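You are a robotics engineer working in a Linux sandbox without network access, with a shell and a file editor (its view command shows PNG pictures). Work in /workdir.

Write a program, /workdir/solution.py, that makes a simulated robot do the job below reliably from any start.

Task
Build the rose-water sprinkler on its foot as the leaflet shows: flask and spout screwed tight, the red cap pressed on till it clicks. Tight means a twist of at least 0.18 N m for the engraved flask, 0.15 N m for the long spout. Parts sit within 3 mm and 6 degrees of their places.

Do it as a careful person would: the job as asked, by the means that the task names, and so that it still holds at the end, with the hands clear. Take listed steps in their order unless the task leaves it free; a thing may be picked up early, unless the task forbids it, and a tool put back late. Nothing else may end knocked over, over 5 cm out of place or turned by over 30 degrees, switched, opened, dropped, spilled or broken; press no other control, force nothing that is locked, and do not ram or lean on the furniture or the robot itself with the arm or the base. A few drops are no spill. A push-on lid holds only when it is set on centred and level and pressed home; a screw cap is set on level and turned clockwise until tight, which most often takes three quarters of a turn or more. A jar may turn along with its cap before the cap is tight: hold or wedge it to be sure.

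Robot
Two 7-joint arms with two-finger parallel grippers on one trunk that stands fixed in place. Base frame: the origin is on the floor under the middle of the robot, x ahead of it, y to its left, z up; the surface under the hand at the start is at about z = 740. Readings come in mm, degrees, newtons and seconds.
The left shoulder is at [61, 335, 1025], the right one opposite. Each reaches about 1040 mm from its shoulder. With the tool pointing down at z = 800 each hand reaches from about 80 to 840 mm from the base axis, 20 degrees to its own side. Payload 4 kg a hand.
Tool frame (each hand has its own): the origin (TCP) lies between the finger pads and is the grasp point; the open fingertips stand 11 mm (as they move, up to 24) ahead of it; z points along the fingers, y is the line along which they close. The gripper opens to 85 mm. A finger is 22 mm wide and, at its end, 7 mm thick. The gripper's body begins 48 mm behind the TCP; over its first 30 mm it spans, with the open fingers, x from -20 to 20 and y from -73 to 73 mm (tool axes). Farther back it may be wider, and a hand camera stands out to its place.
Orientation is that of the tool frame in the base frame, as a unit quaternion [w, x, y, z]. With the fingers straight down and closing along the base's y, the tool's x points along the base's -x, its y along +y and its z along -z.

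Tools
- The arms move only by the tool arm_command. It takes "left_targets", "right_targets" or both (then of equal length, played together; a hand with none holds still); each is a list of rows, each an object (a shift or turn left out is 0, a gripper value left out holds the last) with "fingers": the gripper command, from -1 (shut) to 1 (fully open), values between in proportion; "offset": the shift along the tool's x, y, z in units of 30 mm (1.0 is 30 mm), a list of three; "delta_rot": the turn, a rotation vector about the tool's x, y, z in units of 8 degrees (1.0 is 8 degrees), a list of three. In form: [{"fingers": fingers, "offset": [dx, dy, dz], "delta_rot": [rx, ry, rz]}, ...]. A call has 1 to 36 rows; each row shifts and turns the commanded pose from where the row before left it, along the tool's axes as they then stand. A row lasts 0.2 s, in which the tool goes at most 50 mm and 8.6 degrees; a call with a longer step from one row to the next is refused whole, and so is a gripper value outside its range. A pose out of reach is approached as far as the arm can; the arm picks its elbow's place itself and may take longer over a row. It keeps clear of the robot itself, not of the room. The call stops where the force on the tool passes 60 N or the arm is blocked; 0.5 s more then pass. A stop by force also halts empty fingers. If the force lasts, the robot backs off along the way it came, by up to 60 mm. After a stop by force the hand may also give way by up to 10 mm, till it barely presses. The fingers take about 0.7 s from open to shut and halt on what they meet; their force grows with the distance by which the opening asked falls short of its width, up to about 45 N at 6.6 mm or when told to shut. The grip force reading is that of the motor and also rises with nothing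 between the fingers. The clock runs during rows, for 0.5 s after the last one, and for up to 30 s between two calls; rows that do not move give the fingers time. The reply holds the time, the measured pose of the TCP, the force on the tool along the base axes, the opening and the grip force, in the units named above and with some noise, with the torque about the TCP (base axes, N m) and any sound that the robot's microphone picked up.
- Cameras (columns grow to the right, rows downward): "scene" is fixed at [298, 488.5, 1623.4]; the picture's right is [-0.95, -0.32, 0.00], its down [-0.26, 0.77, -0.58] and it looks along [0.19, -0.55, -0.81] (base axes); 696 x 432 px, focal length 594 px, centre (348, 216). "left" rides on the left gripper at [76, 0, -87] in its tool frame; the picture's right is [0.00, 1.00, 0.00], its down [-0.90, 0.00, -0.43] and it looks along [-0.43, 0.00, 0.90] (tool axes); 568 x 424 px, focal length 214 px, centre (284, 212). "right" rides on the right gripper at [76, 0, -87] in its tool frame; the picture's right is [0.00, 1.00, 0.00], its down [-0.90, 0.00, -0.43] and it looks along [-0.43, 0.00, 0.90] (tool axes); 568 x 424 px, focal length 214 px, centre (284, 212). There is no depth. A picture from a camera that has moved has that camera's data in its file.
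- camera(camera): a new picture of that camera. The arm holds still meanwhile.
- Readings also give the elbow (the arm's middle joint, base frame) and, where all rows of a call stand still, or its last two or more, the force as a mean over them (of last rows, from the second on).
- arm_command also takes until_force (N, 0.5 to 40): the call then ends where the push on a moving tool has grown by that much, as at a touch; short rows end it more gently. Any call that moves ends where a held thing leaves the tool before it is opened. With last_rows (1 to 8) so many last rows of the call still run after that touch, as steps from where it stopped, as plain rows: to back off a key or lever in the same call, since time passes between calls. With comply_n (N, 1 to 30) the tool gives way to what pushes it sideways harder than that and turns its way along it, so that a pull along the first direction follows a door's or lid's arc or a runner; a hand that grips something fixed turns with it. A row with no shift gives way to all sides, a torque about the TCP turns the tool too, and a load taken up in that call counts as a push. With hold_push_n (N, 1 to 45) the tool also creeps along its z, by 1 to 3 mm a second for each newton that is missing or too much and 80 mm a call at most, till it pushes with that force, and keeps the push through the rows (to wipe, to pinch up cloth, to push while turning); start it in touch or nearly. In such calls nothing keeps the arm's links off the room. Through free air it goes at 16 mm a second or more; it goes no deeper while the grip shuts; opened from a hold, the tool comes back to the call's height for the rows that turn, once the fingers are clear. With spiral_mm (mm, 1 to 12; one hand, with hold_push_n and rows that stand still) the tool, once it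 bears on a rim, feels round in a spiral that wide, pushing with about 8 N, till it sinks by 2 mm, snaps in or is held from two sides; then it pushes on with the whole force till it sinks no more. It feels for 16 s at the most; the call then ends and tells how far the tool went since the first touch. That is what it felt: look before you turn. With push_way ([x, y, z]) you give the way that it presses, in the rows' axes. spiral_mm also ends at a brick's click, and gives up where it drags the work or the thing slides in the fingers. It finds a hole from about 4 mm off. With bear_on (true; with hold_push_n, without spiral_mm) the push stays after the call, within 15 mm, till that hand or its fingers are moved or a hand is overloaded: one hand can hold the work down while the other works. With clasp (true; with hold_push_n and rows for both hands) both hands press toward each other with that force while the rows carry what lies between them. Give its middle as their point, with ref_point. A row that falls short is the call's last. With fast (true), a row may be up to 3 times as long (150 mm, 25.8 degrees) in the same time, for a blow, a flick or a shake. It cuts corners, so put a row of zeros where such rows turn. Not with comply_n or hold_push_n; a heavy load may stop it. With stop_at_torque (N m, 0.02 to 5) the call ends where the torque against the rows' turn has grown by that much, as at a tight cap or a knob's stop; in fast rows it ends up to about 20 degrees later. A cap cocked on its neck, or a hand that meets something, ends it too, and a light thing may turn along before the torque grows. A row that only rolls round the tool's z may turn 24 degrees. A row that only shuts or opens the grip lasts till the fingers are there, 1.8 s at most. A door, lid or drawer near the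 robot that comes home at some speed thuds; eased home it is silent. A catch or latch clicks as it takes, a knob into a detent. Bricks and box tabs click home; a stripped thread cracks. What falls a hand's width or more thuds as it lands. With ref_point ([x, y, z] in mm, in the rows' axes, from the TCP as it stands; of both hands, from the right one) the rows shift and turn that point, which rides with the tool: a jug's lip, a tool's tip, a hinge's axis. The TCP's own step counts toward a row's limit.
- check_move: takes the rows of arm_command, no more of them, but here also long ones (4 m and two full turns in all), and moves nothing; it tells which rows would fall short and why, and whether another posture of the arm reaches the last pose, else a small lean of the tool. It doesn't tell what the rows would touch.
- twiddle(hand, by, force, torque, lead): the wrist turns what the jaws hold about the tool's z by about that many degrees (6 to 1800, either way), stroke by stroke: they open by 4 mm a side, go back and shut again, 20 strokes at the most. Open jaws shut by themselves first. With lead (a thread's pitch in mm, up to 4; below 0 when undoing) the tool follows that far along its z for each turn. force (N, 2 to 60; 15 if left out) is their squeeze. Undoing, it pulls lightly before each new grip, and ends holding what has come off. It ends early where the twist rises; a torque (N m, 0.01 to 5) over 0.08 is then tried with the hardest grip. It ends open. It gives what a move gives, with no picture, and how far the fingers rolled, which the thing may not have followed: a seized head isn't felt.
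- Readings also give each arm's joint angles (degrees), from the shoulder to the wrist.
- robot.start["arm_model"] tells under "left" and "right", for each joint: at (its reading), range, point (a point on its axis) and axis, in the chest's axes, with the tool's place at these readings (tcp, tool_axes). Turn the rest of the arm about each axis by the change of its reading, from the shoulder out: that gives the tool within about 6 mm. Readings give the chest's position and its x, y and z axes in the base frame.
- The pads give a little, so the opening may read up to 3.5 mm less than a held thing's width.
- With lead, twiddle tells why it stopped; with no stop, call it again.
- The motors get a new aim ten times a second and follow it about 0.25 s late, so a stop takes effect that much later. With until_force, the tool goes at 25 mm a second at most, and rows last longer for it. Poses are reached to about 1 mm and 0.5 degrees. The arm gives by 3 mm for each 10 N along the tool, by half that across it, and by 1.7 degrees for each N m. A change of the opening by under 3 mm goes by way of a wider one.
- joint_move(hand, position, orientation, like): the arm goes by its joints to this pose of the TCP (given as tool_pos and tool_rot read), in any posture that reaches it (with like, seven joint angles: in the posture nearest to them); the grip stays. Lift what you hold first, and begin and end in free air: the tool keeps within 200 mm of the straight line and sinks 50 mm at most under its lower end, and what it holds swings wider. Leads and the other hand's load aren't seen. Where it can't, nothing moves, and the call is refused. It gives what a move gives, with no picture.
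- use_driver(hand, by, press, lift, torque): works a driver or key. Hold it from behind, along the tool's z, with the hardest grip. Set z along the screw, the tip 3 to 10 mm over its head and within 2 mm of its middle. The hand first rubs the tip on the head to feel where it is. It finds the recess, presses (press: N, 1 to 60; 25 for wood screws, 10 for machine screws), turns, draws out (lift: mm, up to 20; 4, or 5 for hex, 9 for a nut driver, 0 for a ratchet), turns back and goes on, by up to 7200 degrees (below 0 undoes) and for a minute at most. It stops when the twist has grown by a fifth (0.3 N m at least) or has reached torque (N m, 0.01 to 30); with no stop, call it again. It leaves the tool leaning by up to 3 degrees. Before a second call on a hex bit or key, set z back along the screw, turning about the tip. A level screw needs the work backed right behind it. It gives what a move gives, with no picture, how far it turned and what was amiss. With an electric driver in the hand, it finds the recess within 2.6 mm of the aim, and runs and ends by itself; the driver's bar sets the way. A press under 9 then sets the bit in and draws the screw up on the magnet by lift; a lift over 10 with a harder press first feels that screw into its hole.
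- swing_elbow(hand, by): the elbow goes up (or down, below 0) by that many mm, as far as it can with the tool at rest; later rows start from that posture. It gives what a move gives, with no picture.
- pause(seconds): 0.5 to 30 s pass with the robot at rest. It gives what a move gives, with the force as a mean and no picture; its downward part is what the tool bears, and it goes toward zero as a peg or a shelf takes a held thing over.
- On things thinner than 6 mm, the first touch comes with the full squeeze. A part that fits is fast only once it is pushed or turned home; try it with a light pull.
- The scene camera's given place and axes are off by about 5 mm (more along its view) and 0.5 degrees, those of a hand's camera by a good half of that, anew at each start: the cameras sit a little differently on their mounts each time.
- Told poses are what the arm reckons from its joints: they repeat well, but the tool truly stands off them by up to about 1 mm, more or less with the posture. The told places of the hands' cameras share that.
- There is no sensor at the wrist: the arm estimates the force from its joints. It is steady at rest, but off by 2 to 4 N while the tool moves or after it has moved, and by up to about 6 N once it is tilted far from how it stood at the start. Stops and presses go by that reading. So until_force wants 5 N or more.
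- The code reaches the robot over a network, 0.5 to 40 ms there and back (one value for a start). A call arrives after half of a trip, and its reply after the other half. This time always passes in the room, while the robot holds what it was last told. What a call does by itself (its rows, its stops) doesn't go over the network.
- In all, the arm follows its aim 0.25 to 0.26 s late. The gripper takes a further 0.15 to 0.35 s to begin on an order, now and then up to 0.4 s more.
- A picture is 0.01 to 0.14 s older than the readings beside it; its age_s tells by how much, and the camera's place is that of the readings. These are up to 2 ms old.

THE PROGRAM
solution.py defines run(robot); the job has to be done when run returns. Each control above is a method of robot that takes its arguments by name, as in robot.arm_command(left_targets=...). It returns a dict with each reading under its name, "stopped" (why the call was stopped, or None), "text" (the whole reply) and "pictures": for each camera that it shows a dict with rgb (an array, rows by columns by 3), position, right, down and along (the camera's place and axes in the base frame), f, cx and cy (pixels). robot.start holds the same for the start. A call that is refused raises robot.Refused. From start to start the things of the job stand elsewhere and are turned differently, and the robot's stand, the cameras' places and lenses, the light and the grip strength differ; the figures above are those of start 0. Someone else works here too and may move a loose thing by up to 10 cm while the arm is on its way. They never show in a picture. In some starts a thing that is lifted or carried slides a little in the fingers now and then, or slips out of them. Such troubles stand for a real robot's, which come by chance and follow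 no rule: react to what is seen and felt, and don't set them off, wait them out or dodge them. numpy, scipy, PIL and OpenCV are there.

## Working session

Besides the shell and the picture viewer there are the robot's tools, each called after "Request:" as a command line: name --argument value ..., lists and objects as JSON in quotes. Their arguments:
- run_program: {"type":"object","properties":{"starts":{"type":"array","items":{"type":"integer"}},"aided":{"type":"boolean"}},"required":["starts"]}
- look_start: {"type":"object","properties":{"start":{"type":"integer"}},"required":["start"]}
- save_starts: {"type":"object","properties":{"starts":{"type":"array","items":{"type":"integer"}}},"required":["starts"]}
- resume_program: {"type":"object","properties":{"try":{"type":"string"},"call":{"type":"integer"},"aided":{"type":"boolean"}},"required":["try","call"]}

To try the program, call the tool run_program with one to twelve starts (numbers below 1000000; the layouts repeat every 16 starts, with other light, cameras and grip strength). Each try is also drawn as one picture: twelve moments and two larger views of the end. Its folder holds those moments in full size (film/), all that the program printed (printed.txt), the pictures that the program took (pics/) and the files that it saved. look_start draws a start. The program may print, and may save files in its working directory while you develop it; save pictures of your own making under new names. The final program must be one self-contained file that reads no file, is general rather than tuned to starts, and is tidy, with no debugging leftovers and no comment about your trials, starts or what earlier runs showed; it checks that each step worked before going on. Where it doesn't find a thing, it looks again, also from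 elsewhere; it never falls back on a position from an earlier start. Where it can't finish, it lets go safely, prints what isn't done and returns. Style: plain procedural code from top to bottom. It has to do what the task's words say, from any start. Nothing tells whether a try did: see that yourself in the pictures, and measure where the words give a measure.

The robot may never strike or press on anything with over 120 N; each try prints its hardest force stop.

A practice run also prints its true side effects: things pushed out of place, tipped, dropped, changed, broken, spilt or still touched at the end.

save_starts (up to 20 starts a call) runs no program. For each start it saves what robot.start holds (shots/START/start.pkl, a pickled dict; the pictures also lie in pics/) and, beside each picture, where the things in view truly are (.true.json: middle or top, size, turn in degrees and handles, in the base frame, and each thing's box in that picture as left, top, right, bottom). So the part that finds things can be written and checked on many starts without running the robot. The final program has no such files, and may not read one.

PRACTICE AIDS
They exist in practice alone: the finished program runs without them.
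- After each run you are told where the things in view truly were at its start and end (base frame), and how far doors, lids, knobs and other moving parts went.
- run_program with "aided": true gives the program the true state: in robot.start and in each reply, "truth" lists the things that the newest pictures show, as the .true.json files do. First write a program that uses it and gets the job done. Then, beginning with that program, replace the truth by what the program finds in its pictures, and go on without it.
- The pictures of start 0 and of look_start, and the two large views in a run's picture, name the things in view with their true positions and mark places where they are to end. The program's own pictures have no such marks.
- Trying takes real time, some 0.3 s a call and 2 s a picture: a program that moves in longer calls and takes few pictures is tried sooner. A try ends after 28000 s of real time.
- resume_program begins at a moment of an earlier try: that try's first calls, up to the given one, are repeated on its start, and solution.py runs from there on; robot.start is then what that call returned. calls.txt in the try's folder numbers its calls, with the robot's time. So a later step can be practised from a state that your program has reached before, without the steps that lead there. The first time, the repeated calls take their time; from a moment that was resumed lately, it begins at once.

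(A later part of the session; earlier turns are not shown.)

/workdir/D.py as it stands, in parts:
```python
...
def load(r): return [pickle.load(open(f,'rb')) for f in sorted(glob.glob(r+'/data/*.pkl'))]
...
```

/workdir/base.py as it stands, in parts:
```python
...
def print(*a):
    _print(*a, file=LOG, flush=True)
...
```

```bash
cd /workdir && cat D.py tab.py; ls runs; python3 tab.py | head -120; cat shots/8/pics/000_scene.true.json | head -c 2500
```

```text
import pickle,glob,numpy as np,cv2
RUNS=sorted(glob.glob('runs/01[12]_start*'),key=lambda r:int(r.split('start')[1]))
def load(r): return [pickle.load(open(f,'rb')) for f in sorted(glob.glob(r+'/data/*.pkl'))]
def tr(d,n):
    t=[t for t in d['truth'] if t['name']==n]; return t[0] if t else None
def proj(p,X):
    v=X-p['position']; z=v@p['along']; return np.stack([p['cx']+p['f']*(v@p['right'])/z,p['cy']+p['f']*(v@p['down'])/z],-1)
import json,pickle
for s in range(6,16):
    seen={}
    for c in ['scene','left','right']:
        for t in json.load(open(f'shots/{s}/pics/000_{c}.true.json'))['things']:
            if t['name']=='tumbler': continue
            seen.setdefault(t['name'],t)
    st=pickle.load(open(f'shots/{s}/start.pkl','rb'))
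    print(s,st['left_tool_pos'],st['right_tool_pos'])
    for n in sorted(seen):
        t=seen[n]
        if n in ('blue ring','engraved flask','fluted cup','long spout','red cap','sprinkler foot','sprinkler leaflet'):
            print('   ',n,t['centre'],t['yaw'],t['tilt'],t['foot_top_z'])
print(st.keys())
for k,v in st.items():
    if k not in('pictures','text'):print(k,v)
print(st['text'])
002_start0
003_start0
004_start15
005_start9
006_start9
007_start9
008_start9
009_start9
010_start9
011_start18
011_start24
012_start16
012_start17
012_start19
012_start20
012_start21
012_start22
012_start23
012_start27
012_start28
012_start29
012_start30
012_start31
6 [432.3, 155.1, 1051.6] [560.6, -407.5, 1006.8]
    blue ring [619.0, -162.0, 758.0] -51.0 0 [752.0, 764.0]
    engraved flask [711.0, -14.0, 781.0] 68.0 0 [740.0, 821.0]
    fluted cup [454.0, 81.0, 758.0] -135.0 0 [752.0, 764.0]
    long spout [615.0, -220.0, 806.0] -90.0 0 [752.0, 860.0]
    red cap [467.0, -65.0, 764.0] 16.0 0 [752.0, 776.0]
    sprinkler foot [565.0, -70.0, 779.0] -90.0 0 [752.0, 807.0]
7 [512.8, 178.9, 999.2] [471.9, -269.7, 1080.7]
    blue ring [668.0, -29.0, 746.0] -143.0 0 [740.0, 752.0]
    engraved flask [696.0, -213.0, 767.0] 91.0 97 [726.0, 807.0]
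    fluted cup [553.0, 143.0, 758.0] 89.0 0 [752.0, 764.0]
    long spout [565.0, -220.0, 806.0] -90.0 0 [752.0, 860.0]
    red cap [425.0, -62.0, 764.0] -91.0 0 [752.0, 776.0]
    sprinkler foot [515.0, -70.0, 779.0] -90.0 0 [752.0, 807.0]
    sprinkler leaflet [863.0, -39.0, 873.0] -102.0 0 [740.0, 1005.0]
8 [529.3, 120.6, 994.5] [477.6, -259.9, 1023.8]
    blue ring [336.0, -298.0, 752.0] 100.0 38 [737.0, 768.0]
    engraved flask [677.0, 85.0, 763.0] 83.0 118 [719.0, 808.0]
    fluted cup [393.0, 168.0, 758.0] -80.0 0 [752.0, 764.0]
    long spout [515.0, -220.0, 806.0] -90.0 0 [752.0, 860.0]
    red cap [419.0, 1.0, 764.0] -170.0 0 [752.0, 776.0]
    sprinkler foot [465.0, -70.0, 779.0] -90.0 0 [752.0, 807.0]
    sprinkler leaflet [799.0, -164.0, 873.0] -78.0 0 [740.0, 1005.0]
9 [407.5, 213.8, 1095.4] [484.5, -247.5, 1013.3]
    blue ring [574.0, -60.0, 758.0] 32.0 0 [752.0, 764.0]
    engraved flask [426.0, 170.0, 792.0] 29.0 0 [752.0, 833.0]
    fluted cup [611.0, 30.0, 758.0] 85.0 0 [752.0, 764.0]
    long spout [565.0, -120.0, 806.0] -90.0 0 [752.0, 860.0]
    red cap [490.0, -49.0, 764.0] -2.0 0 [752.0, 776.0]
    sprinkler foot [515.0, 30.0, 779.0] -90.0 0 [752.0, 807.0]
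    sprinkler leaflet [820.0, -19.0, 873.0] -104.0 0 [740.0, 1005.0]
10 [419.0, 346.2, 1096.1] [373.4, -44.3, 1080.3]
    blue ring [450.0, -115.0, 758.0] -92.0 0 [752.0, 764.0]
    engraved flask [621.0, 234.0, 792.0] -134.0 0 [752.0, 833.0]
    fluted cup [417.0, 272.0, 758.0] -64.0 0 [752.0, 764.0]
    long spout [565.0, -70.0, 806.0] -90.0 0 [752.0, 860.0]
    red cap [397.0, 179.0, 764.0] -25.0 0 [752.0, 776.0]
    sprinkler foot [515.0, 80.0, 779.0] -90.0 0 [752.0, 807.0]
11 [374.9, 29.9, 1020.2] [526.8, -420.0, 1053.1]
    blue ring [375.0, -178.0, 758.0] -80.0 0 [752.0, 764.0]
    engraved flask [379.0, 146.0, 792.0] 1.0 0 [752.0, 833.0]
    fluted cup [535.0, -158.0, 758.0] 164.0 0 [752.0, 764.0]
    long spout [515.0, -220.0, 806.0] -90.0 0 [752.0, 860.0]
    red cap [363.0, -391.0, 753.0] -58.0 90 [736.0, 769.0]
    sprinkler foot [465.0, -70.0, 779.0] -90.0 0 [752.0, 807.0]
12 [454.1, 74.7, 1094.1] [560.1, -369.5, 1013.4]
    blue ring [467.0, -275.0, 758.0] 151.0 0 [752.0, 764.0]
    engraved flask [670.0, -1.0, 792.0] -180.0 0 [752.0, 833.0]
    fluted cup [702.0, 75.0, 750.0] -175.0 20 [736.0, 763.0]
    long spout [615.0, -220.0, 806.0] -90.0 0 [752.0, 860.0]
    red cap [554.0, -182.0, 764.0] -81.0 0 [752.0, 776.0]
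    sprinkler foot [565.0, -70.0, 779.0] -90.0 0 [752.0, 807.0]
    sprinkler leaflet [866.0, -163.0, 873.0] -93.0 0 [740.0, 1005.0]
13 [443.8, 122.1, 1049.0] [473.1, -268.0, 1034.9]
    blue ring [549.0, -111.0, 758.0] -149.0 0 [752.0, 764.0]
    engraved flask [545.0, 63.0, 792.0] -109.0 0 [752.0, 833.0]
    fluted cup [366.0, -102.0, 758.0] 54.0 0 [752.0, 764.0]
    long spout [515.0, -220.0, 806.0] -90.0 0 [752.0, 860.0]
    red cap [348.0, 15.0, 764.0] 73.0 0 [752.0, 776.0]
    sprinkler foot [465.0, -70.0, 779.0] -90.0 0 [752.0, 807.0]
    sprinkler leaflet [786.0, -187.0, 873.0] -80.0 0 [740.0, 1005.0]
14 [504.0, 202.0, 1007.5] [411.7, -204.7, 1097.9]
    blue ring [505.0, -204.0, 758.0] -129.0 0 [752.0, 764.0]
    engraved flask [351.0, 54.0, 792.0] 107.0 0 [752.0, 833.0]
    fluted cup [624.0, 31.0, 746.0] -108.0 0 [740.0, 752.0]
    long spout [515.0, -120.0, 806.0] -90.0 0 [752.0, 860.0]
    red cap [603.0, -33.0, 752.0] 52.0 0 [740.0, 764.0]
    sprinkler foot [465.0, 30.0, 779.0] -90.0 0 [752.0, 807.0]
    sprinkler leaflet [793.0, -3.0, 873.0] -90.0 0 [740.0, 1005.0]
15 [516.1, 170.7, 1007.8] [540.8, -334.5, 1002.0]
    blue ring [663.0, -269.0, 746.0] 114.0 0 [740.0, 752.0]
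    engraved flask [485.0, 114.0, 792.0] 70.0 0 [752.0, 833.0]
    fluted cup [646.0, 139.0, 758.0] -105.0 0 [752.0, 764.0]
    long spout [615.0, -120.0, 806.0] -90.0 0 [752.0, 860.0]
    red cap [706.0, -97.0, 752.0] -179.0 0 [740.0, 764.0]
    sprinkler foot [565.0, 30.0, 779.0] -90.0 0 [752.0, 807.0]
dict_keys(['stopped', 'text', 'time', 'left_tool_pos', 'left_tool_rot', 'left_force', 'left_moment', 'left_width', 'left_finger_force', 'left_joint angles', 'left_elbow', 'right_tool_pos', 'right_tool_rot', 'right_force', 'right_moment', 'right_width', 'right_finger_force', 'right_joint angles', 'right_elbow', 'chest position', 'chest axes', 'pictures', 'arm_model'])
stopped None
time 0.0
left_tool_pos [516.1, 170.7, 1007.8]
left_tool_rot [0.0, -0.001, 1.0, 0.0]
left_force [0.0, 0.0, 0.0]
left_moment [0.0, 0.0, 0.0]
left_width 85.1
left_finger_force 0.1
left_joint angles [2.4, 28.1, -27.0, 79.9, 12.8, 75.0, 150.0]
left_elbow [256.0, 328.1, 1397.0]
right_tool_pos [540.8, -334.5, 1002.0]
right_tool_rot [0.0, 0.0, 1.0, 0.0]
right_force [0.0, 0.0, 0.0]
right_moment [0.0, 0.0, 0.0]
right_width 85.1
right_finger_force 0.0
right_joint angles [-32.6, 36.3, -56.9, 80.5, 30.3, 79.2, 155.4]
right_elbow [262.0, -468.9, 1366.9]
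chest position [-0.0, -0.0, 1024.7]
chest axes [[1.0, 0.0004, 0.0], [-0.0004, 1.0, 0.0], [0.0, 0.0, 1.0]]
arm_model {'left': {'at': [2.36, 28.14, -27.05, 79.86, 12.81, 75.04, 150.0], 'range': [[-175.0, 175.0], [-126.0, 126.0], [-175.0, 175.0], [2.0, 145.0], [-175.0, 175.0], [-117.0, 117.0], [-175.0, 175.0]], 'point': [[60.0, 330.0, -128.4], [60.2, 335.4, 0.0], [159.6, 337.7, 185.5], [255.9, 328.0, 372.4], [427.6, 221.9, 320.0], [516.2, 170.6, 292.6], [516.1, 170.4, 125.2]], 'axis': [[0.0, 0.0, -1.0], [0.0411, 0.9992, 0.0], [0.4712, -0.0194, 0.8818], [0.4373, 0.8734, -0.2144], [0.837, -0.4825, -0.2581], [0.4994, 0.8664, -0.0002], [0.0, -0.0002, -1.0]], 'slides': [False, False, False, False, False, False, False], 'tcp': [516.1, 170.4, -16.9], 'tool_axes': [[-1.0, -0.0008, 0.0], [-0.0008, 1.0, -0.0002], [0.0, -0.0002, -1.0]]}, 'right': {'at': [-32.63, 36.32, -56.93, 80.55, 30.35, 79.24, 155.35], 'range': [[-175.0, 175.0], [-126.0, 126.0], [-175.0, 175.0], [2.0, 145.0], [-175.0, 175.0], [-117.0, 117.0], [-175.0, 175.0]], 'point': [[60.0, -330.0, -128.4], [57.1, -334.5, 0.0], [158.6, -407.1, 169.5], [261.8, -469.0, 342.2], [446.1, -378.4, 306.5], [540.6, -334.8, 286.8], [540.6, -334.6, 119.3]], 'axis': [[0.0, 0.0, 1.0], [0.5393, 0.8421, 0.0], [-0.4987, 0.3194, -0.8058], [-0.2744, 0.8236, 0.4963], [-0.8929, -0.4098, 0.1864], [-0.4172, 0.9088, -0.0001], [-0.0003, 0.0, 1.0]], 'slides': [False, False, False, False, False, False, False], 'tcp': [540.6, -334.6, -22.7], 'tool_axes': [[-1.0, -0.0001, -0.0003], [-0.0001, 1.0, 0.0], [0.0003, 0.0, -1.0]]}}
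time: 0.0
left_tool_pos: [516.1, 170.7, 1007.8]
left_tool_rot: [0.0, -0.001, 1.0, 0.0]
left_force: [0.0, 0.0, 0.0]
left_moment: [0.0, 0.0, 0.0]
left_width: 85.1
left_finger_force: 0.1
left_joint angles: [2.4, 28.1, -27.0, 79.9, 12.8, 75.0, 150.0]
left_elbow: [256.0, 328.1, 1397.0]
right_tool_pos: [540.8, -334.5, 1002.0]
right_tool_rot: [0.0, 0.0, 1.0, 0.0]
right_force: [0.0, 0.0, 0.0]
right_moment: [0.0, 0.0, 0.0]
right_width: 85.1
right_finger_force: 0.0
right_joint angles: [-32.6, 36.3, -56.9, 80.5, 30.3, 79.2, 155.4]
right_elbow: [262.0, -468.9, 1366.9]
chest position: [-0.0, -0.0, 1024.7]
chest axes: [[1.0, 0.0004, 0.0], [-0.0004, 1.0, 0.0], [0.0, 0.0, 1.0]]
{"time_s": 0.0, "things": [{"name": "fluted cup", "centre": [393.0, 168.0, 758.0], "size": [45.0, 45.0, 12.0], "yaw": -80.0, "tilt": 0, "foot_top_z": [752.0, 764.0], "box": [198, 335, 228, 360]}, {"name": "blue ring", "centre": [336.0, -298.0, 752.0], "size": [30.0, 30.0, 12.0], "yaw": 100.0, "tilt": 38, "foot_top_z": [737.0, 768.0], "box": [471, 257, 488, 275]}, {"name": "engraved flask", "centre": [677.0, 85.0, 763.0], "size": [58.0, 58.0, 81.0], "yaw": 83.0, "tilt": 118, "foot_top_z": [719.0, 808.0], "box": [185, 215, 217, 246]}, {"name": "long spout", "centre": [515.0, -220.0, 806.0], "size": [26.0, 26.0, 108.0], "yaw": -90.0, "tilt": 0, "foot_top_z": [752.0, 860.0], "box": [378, 178, 392, 231]}, {"name": "red cap", "centre": [419.0, 1.0, 764.0], "size": [25.0, 25.0, 24.0], "yaw": -170.0, "tilt": 0, "foot_top_z": [752.0, 776.0], "box": [297, 286, 313, 304]}, {"name": "sprinkler foot", "centre": [465.0, -70.0, 779.0], "size": [58.0, 67.0, 55.0], "yaw": -90.0, "tilt": 0, "foot_top_z": [752.0, 807.0], "box": [310, 243, 348, 276]}, {"name": "tumbler", "centre": [525.0, -432.0, 769.0], "size": [49.0, 47.0, 58.0],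 "yaw": -90.0, "tilt": 0, "foot_top_z": [740.0, 798.0], "box": [456, 167, 482, 203]}, {"name": "red work board", "centre": [465.0, -70.0, 751.0], "size": [540.0, 240.0, 22.0], "yaw": -90.0, "tilt": 0, "foot_top_z": [740.0, 762.0], "box": [155, 193, 493, 388]}, {"name": "tumbler", "centre": [606.0, -432.0, 769.0], "size": [49.0, 47.0, 58.0], "yaw": -90.0, "tilt": 0, "foot_top_z": [740.0, 798.0], "box": [432, 150, 456, 185]}, {"name": "tumbler", "centre": [525.0, -513.0, 769.0], "size": [49.0, 47.0, 58.0], "yaw": -90.0, "tilt": 0, "foot_top_z": [740.0, 798.0], "box": [486, 157, 512, 191]}, {"name": "tumbler", "centre": [606.0, -513.0, 769.0], "size": [49.0, 47.0, 58.0], "yaw": -90.0, "tilt": 0, "foot_top_z": [740.0, 798.0], "box": [461, 141, 485, 170]}, {"name": "sprinkler leaflet", "centre": [799.0, -164.0, 873.0], "size": [420.0, 193.0, 265.0], "yaw": -78.0, "tilt": 0, "foot_top_z": [740.0, 1005.0], "box": [185, 27, 389, 232]}, {"name": "unfinished tray", "centre": [675.0, 425.0, 761.0], "size": [322.0, 322.0, 42.0], "yaw": -150.0, "tilt": 0, "foot_top_z": [740.0, 782.0], "box": [72, 248, 102, 318]}, {"name": "tumbler", "centre": [525.0, -594.0, 769.0], "size": [49.0, 47.0, 58.0], "yaw": -90.0, "tilt": 0, "foot_top_z": [740.0, 798.0], "box": [514, 147, 540, 181]}, {"name": "tumbler", "centre": [606.0, -594.0, 769.0], "size": [49.0, 47.0, 58.0], "yaw
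```

```bash
cd /workdir && cat base.py | head -120; cat ex7.py | head -120
```

```text
import numpy as np, cv2, pickle, json
from scipy.spatial.transform import Rotation as Rot
np.set_printoptions(precision=1, suppress=True)
DOWN = np.diag([-1.0, 1.0, -1.0])
S = {}
def rotv(v):
    return Rot.from_rotvec(np.radians(np.asarray(v, float))).as_matrix()
def pose(hand):
    r = S['r']
    w, x, y, z = r[hand + '_tool_rot']
    return np.array(r[hand + '_tool_pos'], float), Rot.from_quat([x, y, z, w]).as_matrix()
def rows_to(p0, R0, p1, R1, step=45.0, turn=8.0):
    rv = Rot.from_matrix(R0.T @ R1).as_rotvec()
    n = max(1, int(np.ceil(max(np.linalg.norm(p1 - p0) / step, np.degrees(np.linalg.norm(rv)) / turn))))
    rows = []
    for i in range(n):
        Ri = R0 @ Rot.from_rotvec(rv * i / n).as_matrix()
        rows.append({'offset': list(Ri.T @ (p1 - p0) / n / 30), 'delta_rot': list(np.degrees(rv) / n / 8)})
    return rows
def cmd(hand, rows, **kw):
    for i in range(0, len(rows), 36):
        S['r'] = S['robot'].arm_command(**{hand + '_targets': rows[i:i + 36]}, **kw)
    return S['r']
def move(hand, p, R=None, step=45.0, fingers=None, **kw):
    p0, R0 = pose(hand)
    a = S.get('aim' + hand)
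    if a is not None and np.linalg.norm(a[0] - p0) < 2 and Rot.from_matrix(a[1].T @ R0).magnitude() < 0.02:
        p0, R0 = a
    R = R0 if R is None else R
    rows = rows_to(p0, R0, np.array(p, float), R, step)
    if fingers is not None:
        rows[0]['fingers'] = fingers
    r = cmd(hand, rows, **kw)
    p1, R1 = pose(hand)
    S['aim' + hand] = (np.array(p, float), R) if not r['stopped'] else None
    print('move', hand, np.array(p, float), 'err', p1 - p, round(np.degrees(Rot.from_matrix(R.T @ R1).magnitude()), 2), (r['stopped'] or '')[:40], r[hand + '_force'], r[hand+'_width'], 't', r['time'])
    return r
def grip(hand, w):
    r = cmd(hand, [{'fingers': float(np.clip(w / 42.5 - 1, -1, 1))}])
    print('grip', hand, w, r[hand + '_width'], r[hand + '_finger_force'], r['stopped'])
    return r
def snap(cam, name=None):
    r = S['robot'].camera(camera=cam)
    S['truth'] = r.get('truth')
    if name:
        pickle.dump((r, {k: v for k, v in S['r'].items() if k != 'pictures'}), open(name + '.pkl', 'wb'))
    return r['pictures'][cam]
def truth(r=None):
    return {t['name']: t for t in (S.get('truth') or S['robot'].start['truth'])}
LOG = open('log.txt', 'w')
_print = print
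def print(*a):
    _print(*a, file=LOG, flush=True)
def extra(r):
    keys = ('time', '_tool_', '_force:', '_moment', '_width', '_joint angles', '_elbow', 'chest', 'joints allow', 'mean force')
    return ' | '.join(l for l in r['text'].split('\n') if not any(k in l.split(':')[0] + ':' for k in keys))
def show(tag, hand):
    r = S['r']; p, R = pose(hand)
    print(tag, 't', r['time'], p, 'F', r[hand + '_force'], 'M', r[hand + '_moment'], 'w', r[hand + '_width'], r[hand + '_finger_force'], extra(r))
def ext(w):
    return 24.3 - 57.15 * (1 - np.sqrt(1 - (-0.103 + w / 114.3) ** 2))
def tr(name, cam='scene', save=None):
    snap(cam, save)
    t = truth().get(name)
    print('TRUE', name, t and (t['centre'], t['yaw'], t['tilt'], t['foot_top_z']))
    return t
def yawR(a):
    return rotv([0, 0, a]) @ DOWN
def roll(h, deg):
    n = int(np.ceil(abs(deg) / 24))
    S['aim' + h] = None
    return cmd(h, [{'delta_rot': [0, 0, deg / n / 8]}] * n)
def torque_curve(h, n, step):
    grip(h, 0)
    for i in range(n):
        r = cmd(h, [{'delta_rot': [0, 0, step / 8]}, {}, {}])
        p, R = pose(h)
        print('  yaw %.1f' % np.degrees(np.arctan2(R[1, 1], R[0, 1])), 'Mz', r[h + '_moment'][2], extra(r))
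def run(robot):
    S['robot'] = robot; S['r'] = robot.start
    h = 'right'
    def j(): return S['r']['right_joint angles']
    def jm(p, R, like):
        x, y, z, w = Rot.from_matrix(R).as_quat()
        S['r'] = robot.joint_move(hand=h, position=list(map(float, p)), orientation=[w, x, y, z], like=like)
        S['aim' + h] = None
        show('jm', h); print(j())
    F = np.array([515, 30, 752.])
    p, R = pose(h)
    move(h, p + [0, 0, 110], R)
    Y = yawR(-135)
    jm([574, -60, 950], Y, [10, 50, -25, 73, 21, 61, 0])
    grip(h, 48)
    move(h, [574, -60, 815], Y)
    c = np.array(tr('blue ring', h, 'ring_hover')['centre'])
    move(h, [c[0], c[1], 752 + 1.5 + ext(30)], Y, step=10, until_force=8); show('at', h)
    grip(h, 0); show('grip', h)
    move(h, [c[0], c[1], 920], Y)
    tr('blue ring', h, 'ring_held')
    move(h, [F[0] + 1.5, F[1], 879 + 5 + 1.5 + ext(30)], Y)
    move(h, [F[0] + 1.5, F[1], 856 - 3 + 1.5 + ext(30)], Y, step=3, until_force=6); show('down', h)
    tr('blue ring', h, 'ring_on')
    grip(h, 47)
    move(h, [F[0], F[1], 940], Y)
    tr('blue ring', h, 'ring_done')
    c = [565, -120]
    move(h, [c[0], c[1], 940], Y)
    tr('long spout', h, 'spout_hover')
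    move(h, [c[0], c[1], 752 + 68 + 24], Y)
    grip(h, 0); show('grip', h)
    tr('long spout', h, 'spout_grip')
    move(h, [c[0], c[1], 879 + 68 + 24 + 15], Y)
    move(h, [F[0] + 1, F[1], 879 + 68 + 24 + 15], Y)
    move(h, [F[0] + 1, F[1], 879 + 68 + 24 + 4], Y)
    tr('long spout', h, 'spout_over')
    move(h, [F[0] + 1, F[1], 869 + 68 + 24 - 3], Y, step=3, until_force=6); show('down', h)
    tr('long spout', h, 'spout_on')
    if pose(h)[0][2] > 968.5:
        cmd(h, [{}] * 5, hold_push_n=8, spiral_mm=5); show('spiral', h)
    for i in range(3):
        S['r'] = robot.twiddle(hand=h, by=1500, force=20, torque=0.25, lead=1.5); show('twiddle', h); print(j())
        tr('long spout', h)
        if S['r']['stopped']: break
    roll(h, -50)
    torque_curve(h, 16, 1.5)
    tr('long spout', h)
    grip(h, 45)
    p, R = pose(h)
    move(h, p + [0, 0, 60], R)
    c = [490, -49]
    Y = yawR(-110)
    jm([c[0], c[1], 1040], Y, [10, 50, -25, 73, 21, 61, 20])
    Y = yawR(-200)
    move(h, [c[0], c[1], 1040], Y)
    Y = yawR(-240)
    move(h, [c[0], c[1], 1040], Y)
    move(h, [c[0], c[1], 830], Y, step=30)
    c = np.array(tr('red cap', h, 'cap_hover')['centre'])
    move(h, [c[0], c[1], 752 + 4 + ext(25)], Y, step=10, until_force=8); show('at', h)
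    grip(h, 0); show('grip', h)
    move(h, [c[0], c[1], 977 + 4 + 24 + 15], Y)
    tr('red cap', h, 'cap_held')
    move(h, [F[0], F[1], 977 + 4 + 24 + 15], Y)
    move(h, [F[0], F[1], 977 + 4 + 24 + 4], Y)
    move(h, [F[0], F[1], 970 + 4 + 24 - 8], Y, step=3, until_force=6); show('down', h)
    tr('red cap', h, 'cap_on')
    for f in [10, 15, 20, 25, 30]:
        cmd(h, [{}] * 5, hold_push_n=f); show('push %d' % f, h)
        if 'click' in S['r']['text']: break
    tr('red cap', h, 'cap_pressed')
    grip(h, 50)
    move(h, [F[0], F[1], 1060], Y)
    tr('red cap', h, 'cap_done')
```

View /workdir/shots/8/pics/000_scene.png

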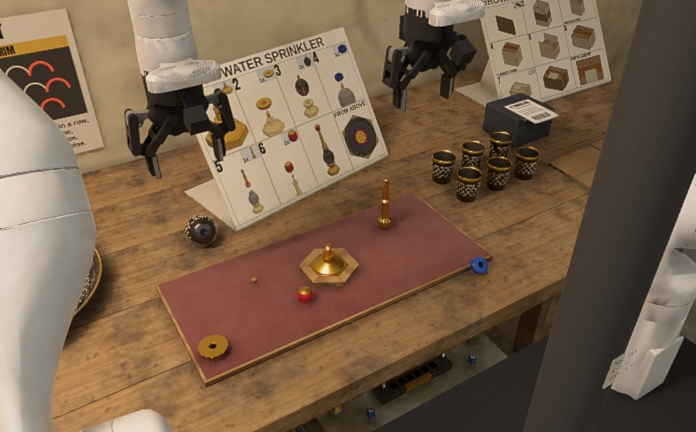

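```bash
cd /workdir && ls runs/005_start9 runs/010_start9 runs/010_start9/pics; python3 - <<'E'
import json
for s in range(0,6):
    seen={}
    for c in ['scene','left','right']:
        for t in json.load(open(f'shots/{s}/pics/000_{c}.true.json'))['things']:
            if t['name']=='tumbler': continue
            seen.setdefault(t['name'],t)
    print(s)
    for n in sorted(seen):
        t=seen[n]
        if n in ('blue ring','engraved flask','fluted cup','long spout','red cap','sprinkler foot','sprinkler leaflet'):
            print('   ',n,t['centre'],t['yaw'],t['tilt'],t['foot_top_z'])
E
cat runs/010_start9/log.txt | cut -c1-260 | head -80
```

```text
runs/005_start9:
calls.txt
cup_done.pkl
cup_held.pkl
cup_on.pkl
cup_over.pkl
film
film.png
flask_done.pkl
flask_held.pkl
flask_on.pkl
log.txt
pics
printed.txt
solution.py

runs/010_start9:
calls.txt
cap_done.pkl
cap_held.pkl
cap_hover.pkl
cap_on.pkl
cap_pressed.pkl
film
film.png
log.txt
pics
printed.txt
ring_done.pkl
ring_held.pkl
ring_hover.pkl
ring_on.pkl
solution.py
spout_grip.pkl
spout_hover.pkl
spout_on.pkl
spout_over.pkl

runs/010_start9/pics:
053_right.json
053_right.png
057_right.json
057_right.png
061_right.json
061_right.png
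064_right.json
064_right.png
066_right.json
066_right.png
069_right.json
069_right.png
074_right.json
074_right.png
076_right.json
076_right.png
079_right.json
079_right.png
082_right.json
082_right.png
102_right.json
102_right.png
110_right.json
110_right.png
114_right.json
114_right.png
118_right.json
118_right.png
125_right.json
125_right.png
128_right.json
128_right.png
0
    blue ring [350.0, 29.0, 746.0] -165.0 0 [740.0, 752.0]
    engraved flask [455.0, 191.0, 792.0] -103.0 0 [752.0, 833.0]
    fluted cup [458.0, -109.0, 758.0] -166.0 0 [752.0, 764.0]
    long spout [565.0, -170.0, 806.0] -90.0 0 [752.0, 860.0]
    red cap [419.0, 45.0, 764.0] -128.0 0 [752.0, 776.0]
    sprinkler foot [515.0, -20.0, 779.0] -90.0 0 [752.0, 807.0]
    sprinkler leaflet [845.0, -78.0, 873.0] -89.0 0 [740.0, 1005.0]
1
    blue ring [417.0, -13.0, 758.0] -152.0 0 [752.0, 764.0]
    engraved flask [533.0, 40.0, 792.0] 180.0 0 [752.0, 833.0]
    fluted cup [315.0, 208.0, 758.0] 38.0 0 [752.0, 764.0]
    long spout [465.0, -70.0, 806.0] -90.0 0 [752.0, 860.0]
    red cap [341.0, -164.0, 764.0] -14.0 0 [752.0, 776.0]
    sprinkler foot [415.0, 80.0, 779.0] -90.0 0 [752.0, 807.0]
    sprinkler leaflet [748.0, 54.0, 873.0] -108.0 0 [740.0, 1005.0]
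2
    blue ring [594.0, -198.0, 758.0] -14.0 0 [752.0, 764.0]
    engraved flask [693.0, 134.0, 769.0] 95.0 85 [724.0, 813.0]
    fluted cup [530.0, 239.0, 758.0] -122.0 0 [752.0, 764.0]
    long spout [565.0, -120.0, 806.0] -90.0 0 [752.0, 860.0]
    red cap [691.0, -115.0, 752.0] 73.0 90 [738.0, 767.0]
    sprinkler foot [515.0, 30.0, 779.0] -90.0 0 [752.0, 807.0]
3
    blue ring [511.0, 104.0, 758.0] 13.0 0 [752.0, 764.0]
    engraved flask [368.0, 157.0, 792.0] -173.0 0 [752.0, 833.0]
    fluted cup [545.0, -4.0, 758.0] -127.0 0 [752.0, 764.0]
    long spout [515.0, -120.0, 806.0] -90.0 0 [752.0, 860.0]
    red cap [382.0, -212.0, 764.0] 91.0 0 [752.0, 776.0]
    sprinkler foot [465.0, 30.0, 779.0] -90.0 0 [752.0, 807.0]
4
    blue ring [511.0, -31.0, 758.0] -93.0 0 [752.0, 764.0]
    engraved flask [498.0, 75.0, 792.0] 36.0 0 [752.0, 833.0]
    fluted cup [360.0, -142.0, 758.0] 58.0 0 [752.0, 764.0]
    long spout [465.0, -220.0, 806.0] -90.0 0 [752.0, 860.0]
    red cap [593.0, -88.0, 752.0] 92.0 90 [735.0, 770.0]
    sprinkler foot [415.0, -70.0, 779.0] -90.0 0 [752.0, 807.0]
    sprinkler leaflet [748.0, -98.0, 873.0] -70.0 0 [740.0, 1005.0]
5
    blue ring [538.0, -26.0, 758.0] 108.0 0 [752.0, 764.0]
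    engraved flask [675.0, 75.0, 766.0] -86.0 101 [721.0, 810.0]
    fluted cup [382.0, 253.0, 758.0] -52.0 0 [752.0, 764.0]
    long spout [515.0, -70.0, 806.0] -90.0 0 [752.0, 860.0]
    red cap [525.0, -175.0, 764.0] -83.0 0 [752.0, 776.0]
    sprinkler foot [465.0, 80.0, 779.0] -90.0 0 [752.0, 807.0]
    sprinkler leaflet [804.0, 107.0, 873.0] -88.0 0 [740.0, 1005.0]
move right [515.4  29.3 952.8] err [-0.7 -0.4  0.4] 0.11  [0.5, 1.3, -1.3] 70.7 t 159.8
jm t 166.2 [574.2 -60.3 950.2] F [0.2, 0.0, 0.0] M [-0.14, 0.0, 0.05] w 70.7 0.1 
[19.7, 42.4, -16.4, 63.4, 11.2, 75.6, 10.0]
grip right 48 47.6 0.0 None
move right [574. -60. 815.] err [ 0.2  0.6 -0.3] 0.36  [1.4, 0.4, 0.7] 47.6 t 168.6
TRUE blue ring ([574.0, -60.0, 758.0], 32.0, 0, [752.0, 764.0])
move right [574.  -60.  777.1] err [ 0.4 -0.6 -0.5] 0.36  [0.4, 0.8, -0.3] 47.6 t 170.9
at t 170.9 [574.4 -60.6 776.6] F [0.4, 0.8, -0.3] M [-0.18, 0.13, 0.09] w 47.6 0.0 
grip right 0 29.6 43.3 None
grip t 172.2 [574.2 -60.5 776.6] F [0.5, 0.9, 0.0] M [-0.16, 0.15, 0.08] w 29.6 43.3 
move right [574. -60. 920.] err [-0.2 -0.3 -0.9] 0.24  [0.7, 1.1, -2.3] 29.6 t 173.6
TRUE blue ring ([574.0, -60.0, 901.0], 32.0, 0, [894.0, 907.0])
move right [516.5  30.  909.1] err [-0.1 -0.6 -0.3] 0.4  [2.0, -0.9, -1.2] 29.6 t 174.7
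move right [516.5  30.  878.1] err [-0.8 -0.1  4.5] 0.36 stopped in row 11 (right hand): the forc [1.1, 0.2, 0.5] 29.6 t 177.7
down t 177.7 [515.7  29.9 882.6] F [1.1, 0.2, 0.5] M [-0.29, 0.34, -0.04] w 29.6 43.6 stopped in row 11 (right hand): the force on the tool changed by as much as was asked; the commanded pose now lies on the row's line, as far along as the tool got
TRUE blue ring ([516.0, 30.0, 864.0], 32.0, 0, [858.0, 870.0])
grip right 47 47.3 0.0 None
move right [515.  30. 940.] err [-0.1  0.   0. ] 0.25  [0.4, 0.4, -0.4] 47.3 t 180.1
TRUE blue ring ([516.0, 30.0, 864.0], 32.0, 0, [858.0, 870.0])
move right [ 565. -120.  940.] err [ 0.3 -1.2 -0.6] 0.25  [0.5, 0.3, -1.1] 47.3 t 181.4
TRUE long spout ([565.0, -120.0, 806.0], -90.0, 0, [752.0, 860.0])
move right [ 565. -120.  844.] err [-0.1  0.2 -0.8] 0.14  [1.3, 1.7, -1.1] 47.3 t 182.6
grip right 0 15.3 43.6 None
grip t 183.9 [ 565.  -120.   843.7] F [1.2, 1.3, -1.3] M [-0.3, 0.21, 0.16] w 15.3 43.6 
TRUE long spout ([565.0, -120.0, 806.0], -90.0, 0, [752.0, 860.0])
move right [ 565. -120.  986.] err [-0.1 -0.8  0.7] 0.14  [1.0, -0.3, -1.1] 15.3 t 185.3
move right [516.  30. 986.] err [ 0.8 -0.5 -0.6] 0.25  [0.8, -0.6, -1.0] 15.3 t 186.7
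move right [516.  30. 975.] err [ 0.4 -0.6 -0.2] 0.14  [1.6, 1.2, -0.2] 15.3 t 187.4
TRUE long spout ([516.0, 29.0, 937.0], -90.0, 0, [883.0, 991.0])
move right [516.  30. 958.] err [0.4 0.7 8. ] 0.14 stopped in row 6 (right hand): the force [0.5, -0.2, -0.7] 15.3 t 189.2
down t 189.2 [516.4  30.7 966. ] F [0.5, -0.2, -0.7] M [0.04, 0.17, -0.18] w 15.3 43.9 stopped in row 6 (right hand): the force on the tool changed by as much as was asked; the commanded pose now lies on the row's line, as far along as the tool got
TRUE long spout ([516.0, 31.0, 928.0], -90.0, 0, [874.0, 983.0])
twiddle t 251.2 [515.7  30.7 961.6] F [0.5, 1.4, -0.2] M [-0.12, 0.08, -0.11] w 22.8 0.0 fingers rolled: 900.0 | strokes: 6
[51.9, 42.1, 29.1, 63.6, -19.6, 78.5, -160.5]
TRUE long spout ([515.0, 30.0, 925.0], 90.0, 0, [871.0, 979.0])
twiddle t 286.7 [515.6  30.1 961.1] F [1.2, 1.1, -0.2] M [-0.13, 0.2, -0.04] w 22.8 0.1 fingers rolled: 193.0 | strokes: 4 | stopped: the twist at the wrist rose to the torque asked for
[36.2, 40.7, -4.0, 62.9, 2.6, 76.2, -29.4]
TRUE long spout ([515.0, 30.0, 924.0], -104.0, 0, [870.0, 978.0])
grip right 0 15.3 43.9 None
  yaw -30.7 Mz 0.12 
  yaw -31.8 Mz 0.2 
  yaw -33.5 Mz 0.13 
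  yaw -35.0 Mz 0.13 
  yaw -36.6 Mz 0.19 
  yaw -37.9 Mz 0.24 
  yaw -39.6 Mz 0.17 
  yaw -41.0 Mz 0.15 
  yaw -42.5 Mz 0.11 
  yaw -44.1 Mz 0.15 
  yaw -45.3 Mz 0.09 
  yaw -47.3 Mz 0.08 
  yaw -48.5 Mz 0.03 
  yaw -49.9 Mz 0.09 
  yaw -51.5 Mz 0.12 
  yaw -53.2 Mz 0.18 
TRUE long spout ([515.0, 30.0, 924.0], -108.0, 0, [870.0, 978.0])
grip right 45 44.9 0.1 None
move right [ 515.3   30.2 1021.1] err [-0.3  0.1 -0.2] 0.16  [1.2, 1.1, 0.1] 44.9 t 309.6
jm t 312.8 [ 489.6  -48.9 1040.3] F [0.8, 1.5, -0.1] M [-0.28, 0.05, -0.03] w 44.9 0.0 
[26.5, 29.4, -11.8, 69.0, 6.0, 82.1, 32.4]
move right [ 490.  -49. 1040.] err [-0.6  0.1 -0.4] 0.26  [0.1, 0.3, -0.8] 44.9 t 315.7
move right [ 490.  -49. 1040.] err [-0.2  0.2  0.1] 0.3  [1.3, 1.5, 1.1] 44.9 t 317.3
move right [490. -49. 830.] err [-0.5  0.6 -0.3] 0.26  [0.8, 0.4, -0.5] 44.9 t 319.2
TRUE red cap ([490.0, -49.0, 764.0], -2.0, 0, [752.0, 776.0])
move right [490.  -49.  779.9] err [-0.1  0.6 -0.2] 0.11  [1.3, 0.8, -0.9] 44.9 t 321.8
at t 321.8 [489.9 -48.4 779.7] F [1.3, 0.8, -0.9] M [-0.15, 0.18, -0.12] w 44.9 0.1 
grip right 0 24.5 43.4 None
grip t 323.6 [490.  -48.3 779.9] F [1.3, 1.1, -0.5] M [-0.2, 0.18, -0.13] w 24.5 43.4 
move right [ 490.  -49. 1020.] err [ 0.   0.  -1.1] 0.26  [0.1, 1.6, -0.9] 24.5 t 326.1
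TRUE red cap ([490.0, -50.0, 1003.0], -2.0, 0, [991.0, 1015.0])
move right [ 515.   30. 1020.] err [ 0.7 -0.8  1.6] 0.11  [1.4, 0.5, -0.7] 24.5 t 327.8
move right [ 515.   30. 1009.] err [ 0.1 -0.1  0.9] 0.26  [0.9, 1.0, -0.4] 24.5 t 328.5
move right [515.  30. 990.] err [0.  0.2 9.3] 0.11 stopped in row 7 (right hand): the force [0.5, 1.1, 1.1] 24.5 t 330.5
down t 330.5 [515.   30.2 999.3] F [0.5, 1.1, 1.1] M [-0.2, 0.18, 0.0] w 24.5 43.6 stopped in row 7 (right hand): the force on the tool changed by as much as was asked; the commanded pose now lies on the row's line, as far along as the tool got
TRUE red cap ([515.0, 30.0, 983.0], -2.0, 0, [971.0, 995.0])
push 10 t 332.1 [515.4  30.5 999.1] F [-0.2, -0.2, 8.9] M [-0.19, 0.25, -0.02] w 24.5 43.3 
push 15 t 333.6 [515.7  30.8 997.9] F [-2.7, -0.5, 14.8] M [-0.26, 0.2, 0.03] w 24.5 43.9 heard: snap
push 20 t 335.1 [515.3  30.7 997.8] F [-2.4, 0.6, 19.4] M [-0.37, 0.18, 0.08] w 24.5 43.7 
push 25 t 336.7 [515.1  30.7 993.3] F [-2.7, -2.0, 21.7] M [-0.15, 0.15, 0.05] w 24.5 43.8 
push 30 t 338.2 [515.6  31.1 980.7] F [-2.4, -2.1, 21.1] M [-0.16, 0.19, 0.05] w 24.5 44.0 
```

```bash
cd /workdir && python3 - <<'E'
import pickle,cv2,numpy as np
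ims=[]
for f in ['005_start9/cup_held','005_start9/cup_over','005_start9/cup_done','005_start9/flask_held','005_start9/flask_on','005_start9/flask_done','010_start9/ring_held','010_start9/ring_done','010_start9/spout_over','010_start9/spout_on','010_start9/cap_held','010_start9/cap_done']:
    r,s=pickle.load(open('runs/'+f+'.pkl','rb'))
    h=list(r['pictures'])[0]
    im=r['pictures'][h]['rgb'][60:330,134:434,::-1].copy()
    im=cv2.resize(im,None,fx=1.3,fy=1.3,interpolation=cv2.INTER_CUBIC)
    cv2.putText(im,f.split('/')[1]+' %.0f'%s[h+'_tool_pos'][2],(3,14),0,.5,(0,255,255),1)
    ims.append(im)
cv2.imwrite('v/a.png',np.vstack([np.hstack(ims[i:i+4]) for i in range(0,12,4)]))
E
```

```text
(no output)
```

View /workdir/v/a.png

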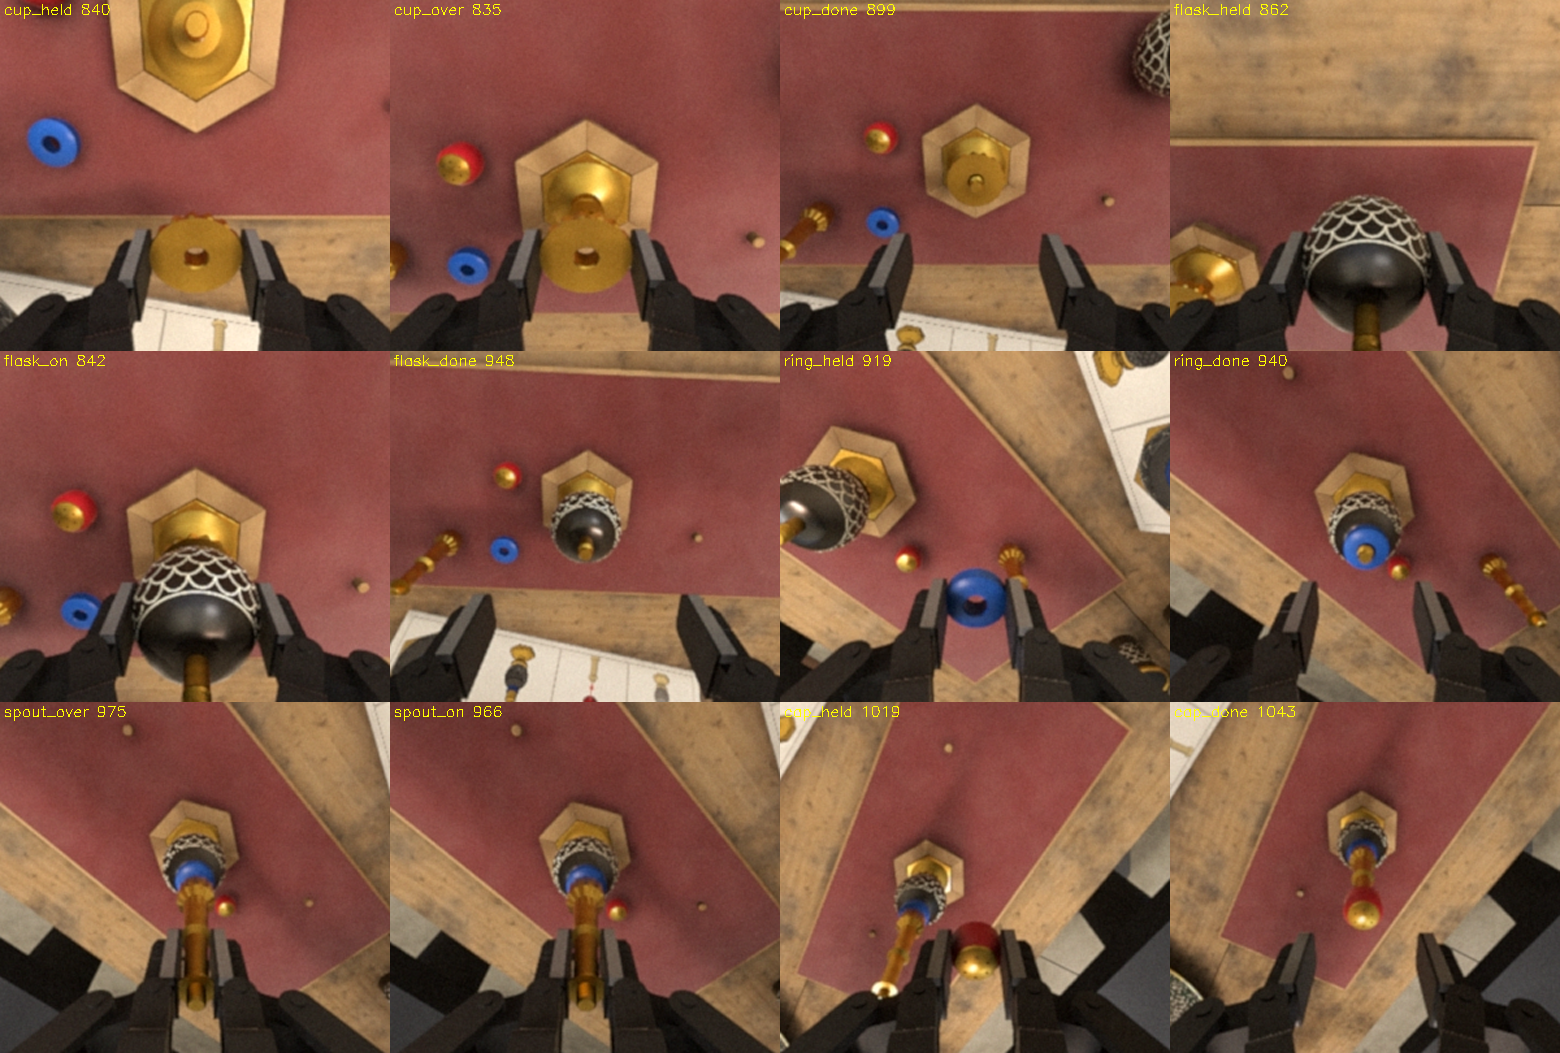

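```bash
cd /workdir && df -h . | tail -1; grep -h -i -E "spiral|twiddle|heard" runs/00[4-9]*/log.txt runs/00[4-9]*/printed.txt runs/010*/log.txt 2>/dev/null | cut -c1-420 | sort -u | head -40; tail -30 runs/010_start9/printed.txt | cut -c1-300; tail -5 runs/010_start9/calls.txt | cut -c1-200
```

```text
/dev/vda        252G  2.0G   80G   3% /
push 15 t 333.6 [515.7  30.8 997.9] F [-2.7, -0.5, 14.8] M [-0.26, 0.2, 0.03] w 24.5 43.9 heard: snap
spiral t 65.0 [514.4  29.7 842.4] F [4.9, -4.4, 8.1] M [-0.33, -0.03, 0.04] w 56.4 42.0 the right tool went since the first touch: [-1.3, -4.1, -4.6]
twiddle t 129.2 [514.9  30.1 839.9] F [1.0, 1.1, -0.4] M [-0.27, 0.15, -0.09] w 70.7 0.0 None left_mean force: [1.96, -1.38, -2.54] | right_mean force: [0.83, 0.82, -0.46] | fingers rolled: 360.0 | strokes: 4
twiddle t 131.8 [515.8  28.9 841.7] F [0.4, 0.7, -0.2] M [-0.08, 0.03, 0.09] w 70.0 0.1 fingers rolled: 940.0 | strokes: 6
twiddle t 141.5 [515.1  30.3 840.1] F [0.2, 0.2, -1.1] M [-0.05, -0.02, 0.03] w 70.7 0.0 the twist at the wrist rose to the torque asked for left_mean force: [2.02, -1.83, -2.75] | right_mean force: [0.54, 0.35, -1.16] | fingers rolled: 11.0 | strokes: 2 | stopped: the twist at the wrist rose to the torque asked for
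twiddle t 158.7 [515.6  29.3 842.7] F [-0.1, 0.4, -0.3] M [-0.09, -0.02, -0.07] w 70.7 0.0 fingers rolled: 144.0 | strokes: 3 | stopped: the twist at the wrist rose to the torque asked for
twiddle t 184.9 [516.9  18.4 968.6] F [1.6, 1.1, -1.1] M [-0.22, 0.39, 0.05] w 0.0 34.4 stops so far: 1, the hardest at 82 N | fingers rolled: 0.0 | strokes: 0 | stopped: the grip shut on nothing
twiddle t 187.0 [516.9  18.4 968.6] F [1.5, 0.7, -0.7] M [-0.16, 0.38, 0.05] w 0.0 34.9 stops so far: 1, the hardest at 82 N | fingers rolled: 0.0 | strokes: 0 | stopped: the jaws are shut, and hold nothing
twiddle t 251.2 [515.7  30.7 961.6] F [0.5, 1.4, -0.2] M [-0.12, 0.08, -0.11] w 22.8 0.0 fingers rolled: 900.0 | strokes: 6
twiddle t 286.7 [515.6  30.1 961.1] F [1.2, 1.1, -0.2] M [-0.13, 0.2, -0.04] w 22.8 0.1 fingers rolled: 193.0 | strokes: 4 | stopped: the twist at the wrist rose to the torque asked for
twiddle t 63.8 [515.2  29.7 841.1] F [0.8, 0.5, -0.5] M [-0.29, 0.07, -0.05] w 70.4 0.1 None left_mean force: [0.85, 0.67, -1.4] | right_mean force: [0.6, 0.54, -0.75] | fingers rolled: 360.0 | strokes: 3
twiddle t 96.7 [515.8  29.9 840.3] F [-0.8, 0.2, -0.9] M [-0.18, -0.18, 0.01] w 70.7 0.0 None left_mean force: [0.85, -0.6, -2.38] | right_mean force: [-1.01, 0.37, -1.04] | fingers rolled: 360.0 | strokes: 4
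104 338.2 s arm_command
105 338.2 s camera
106 340.0 s arm_command
107 341.7 s arm_command
108 341.7 s camera
```

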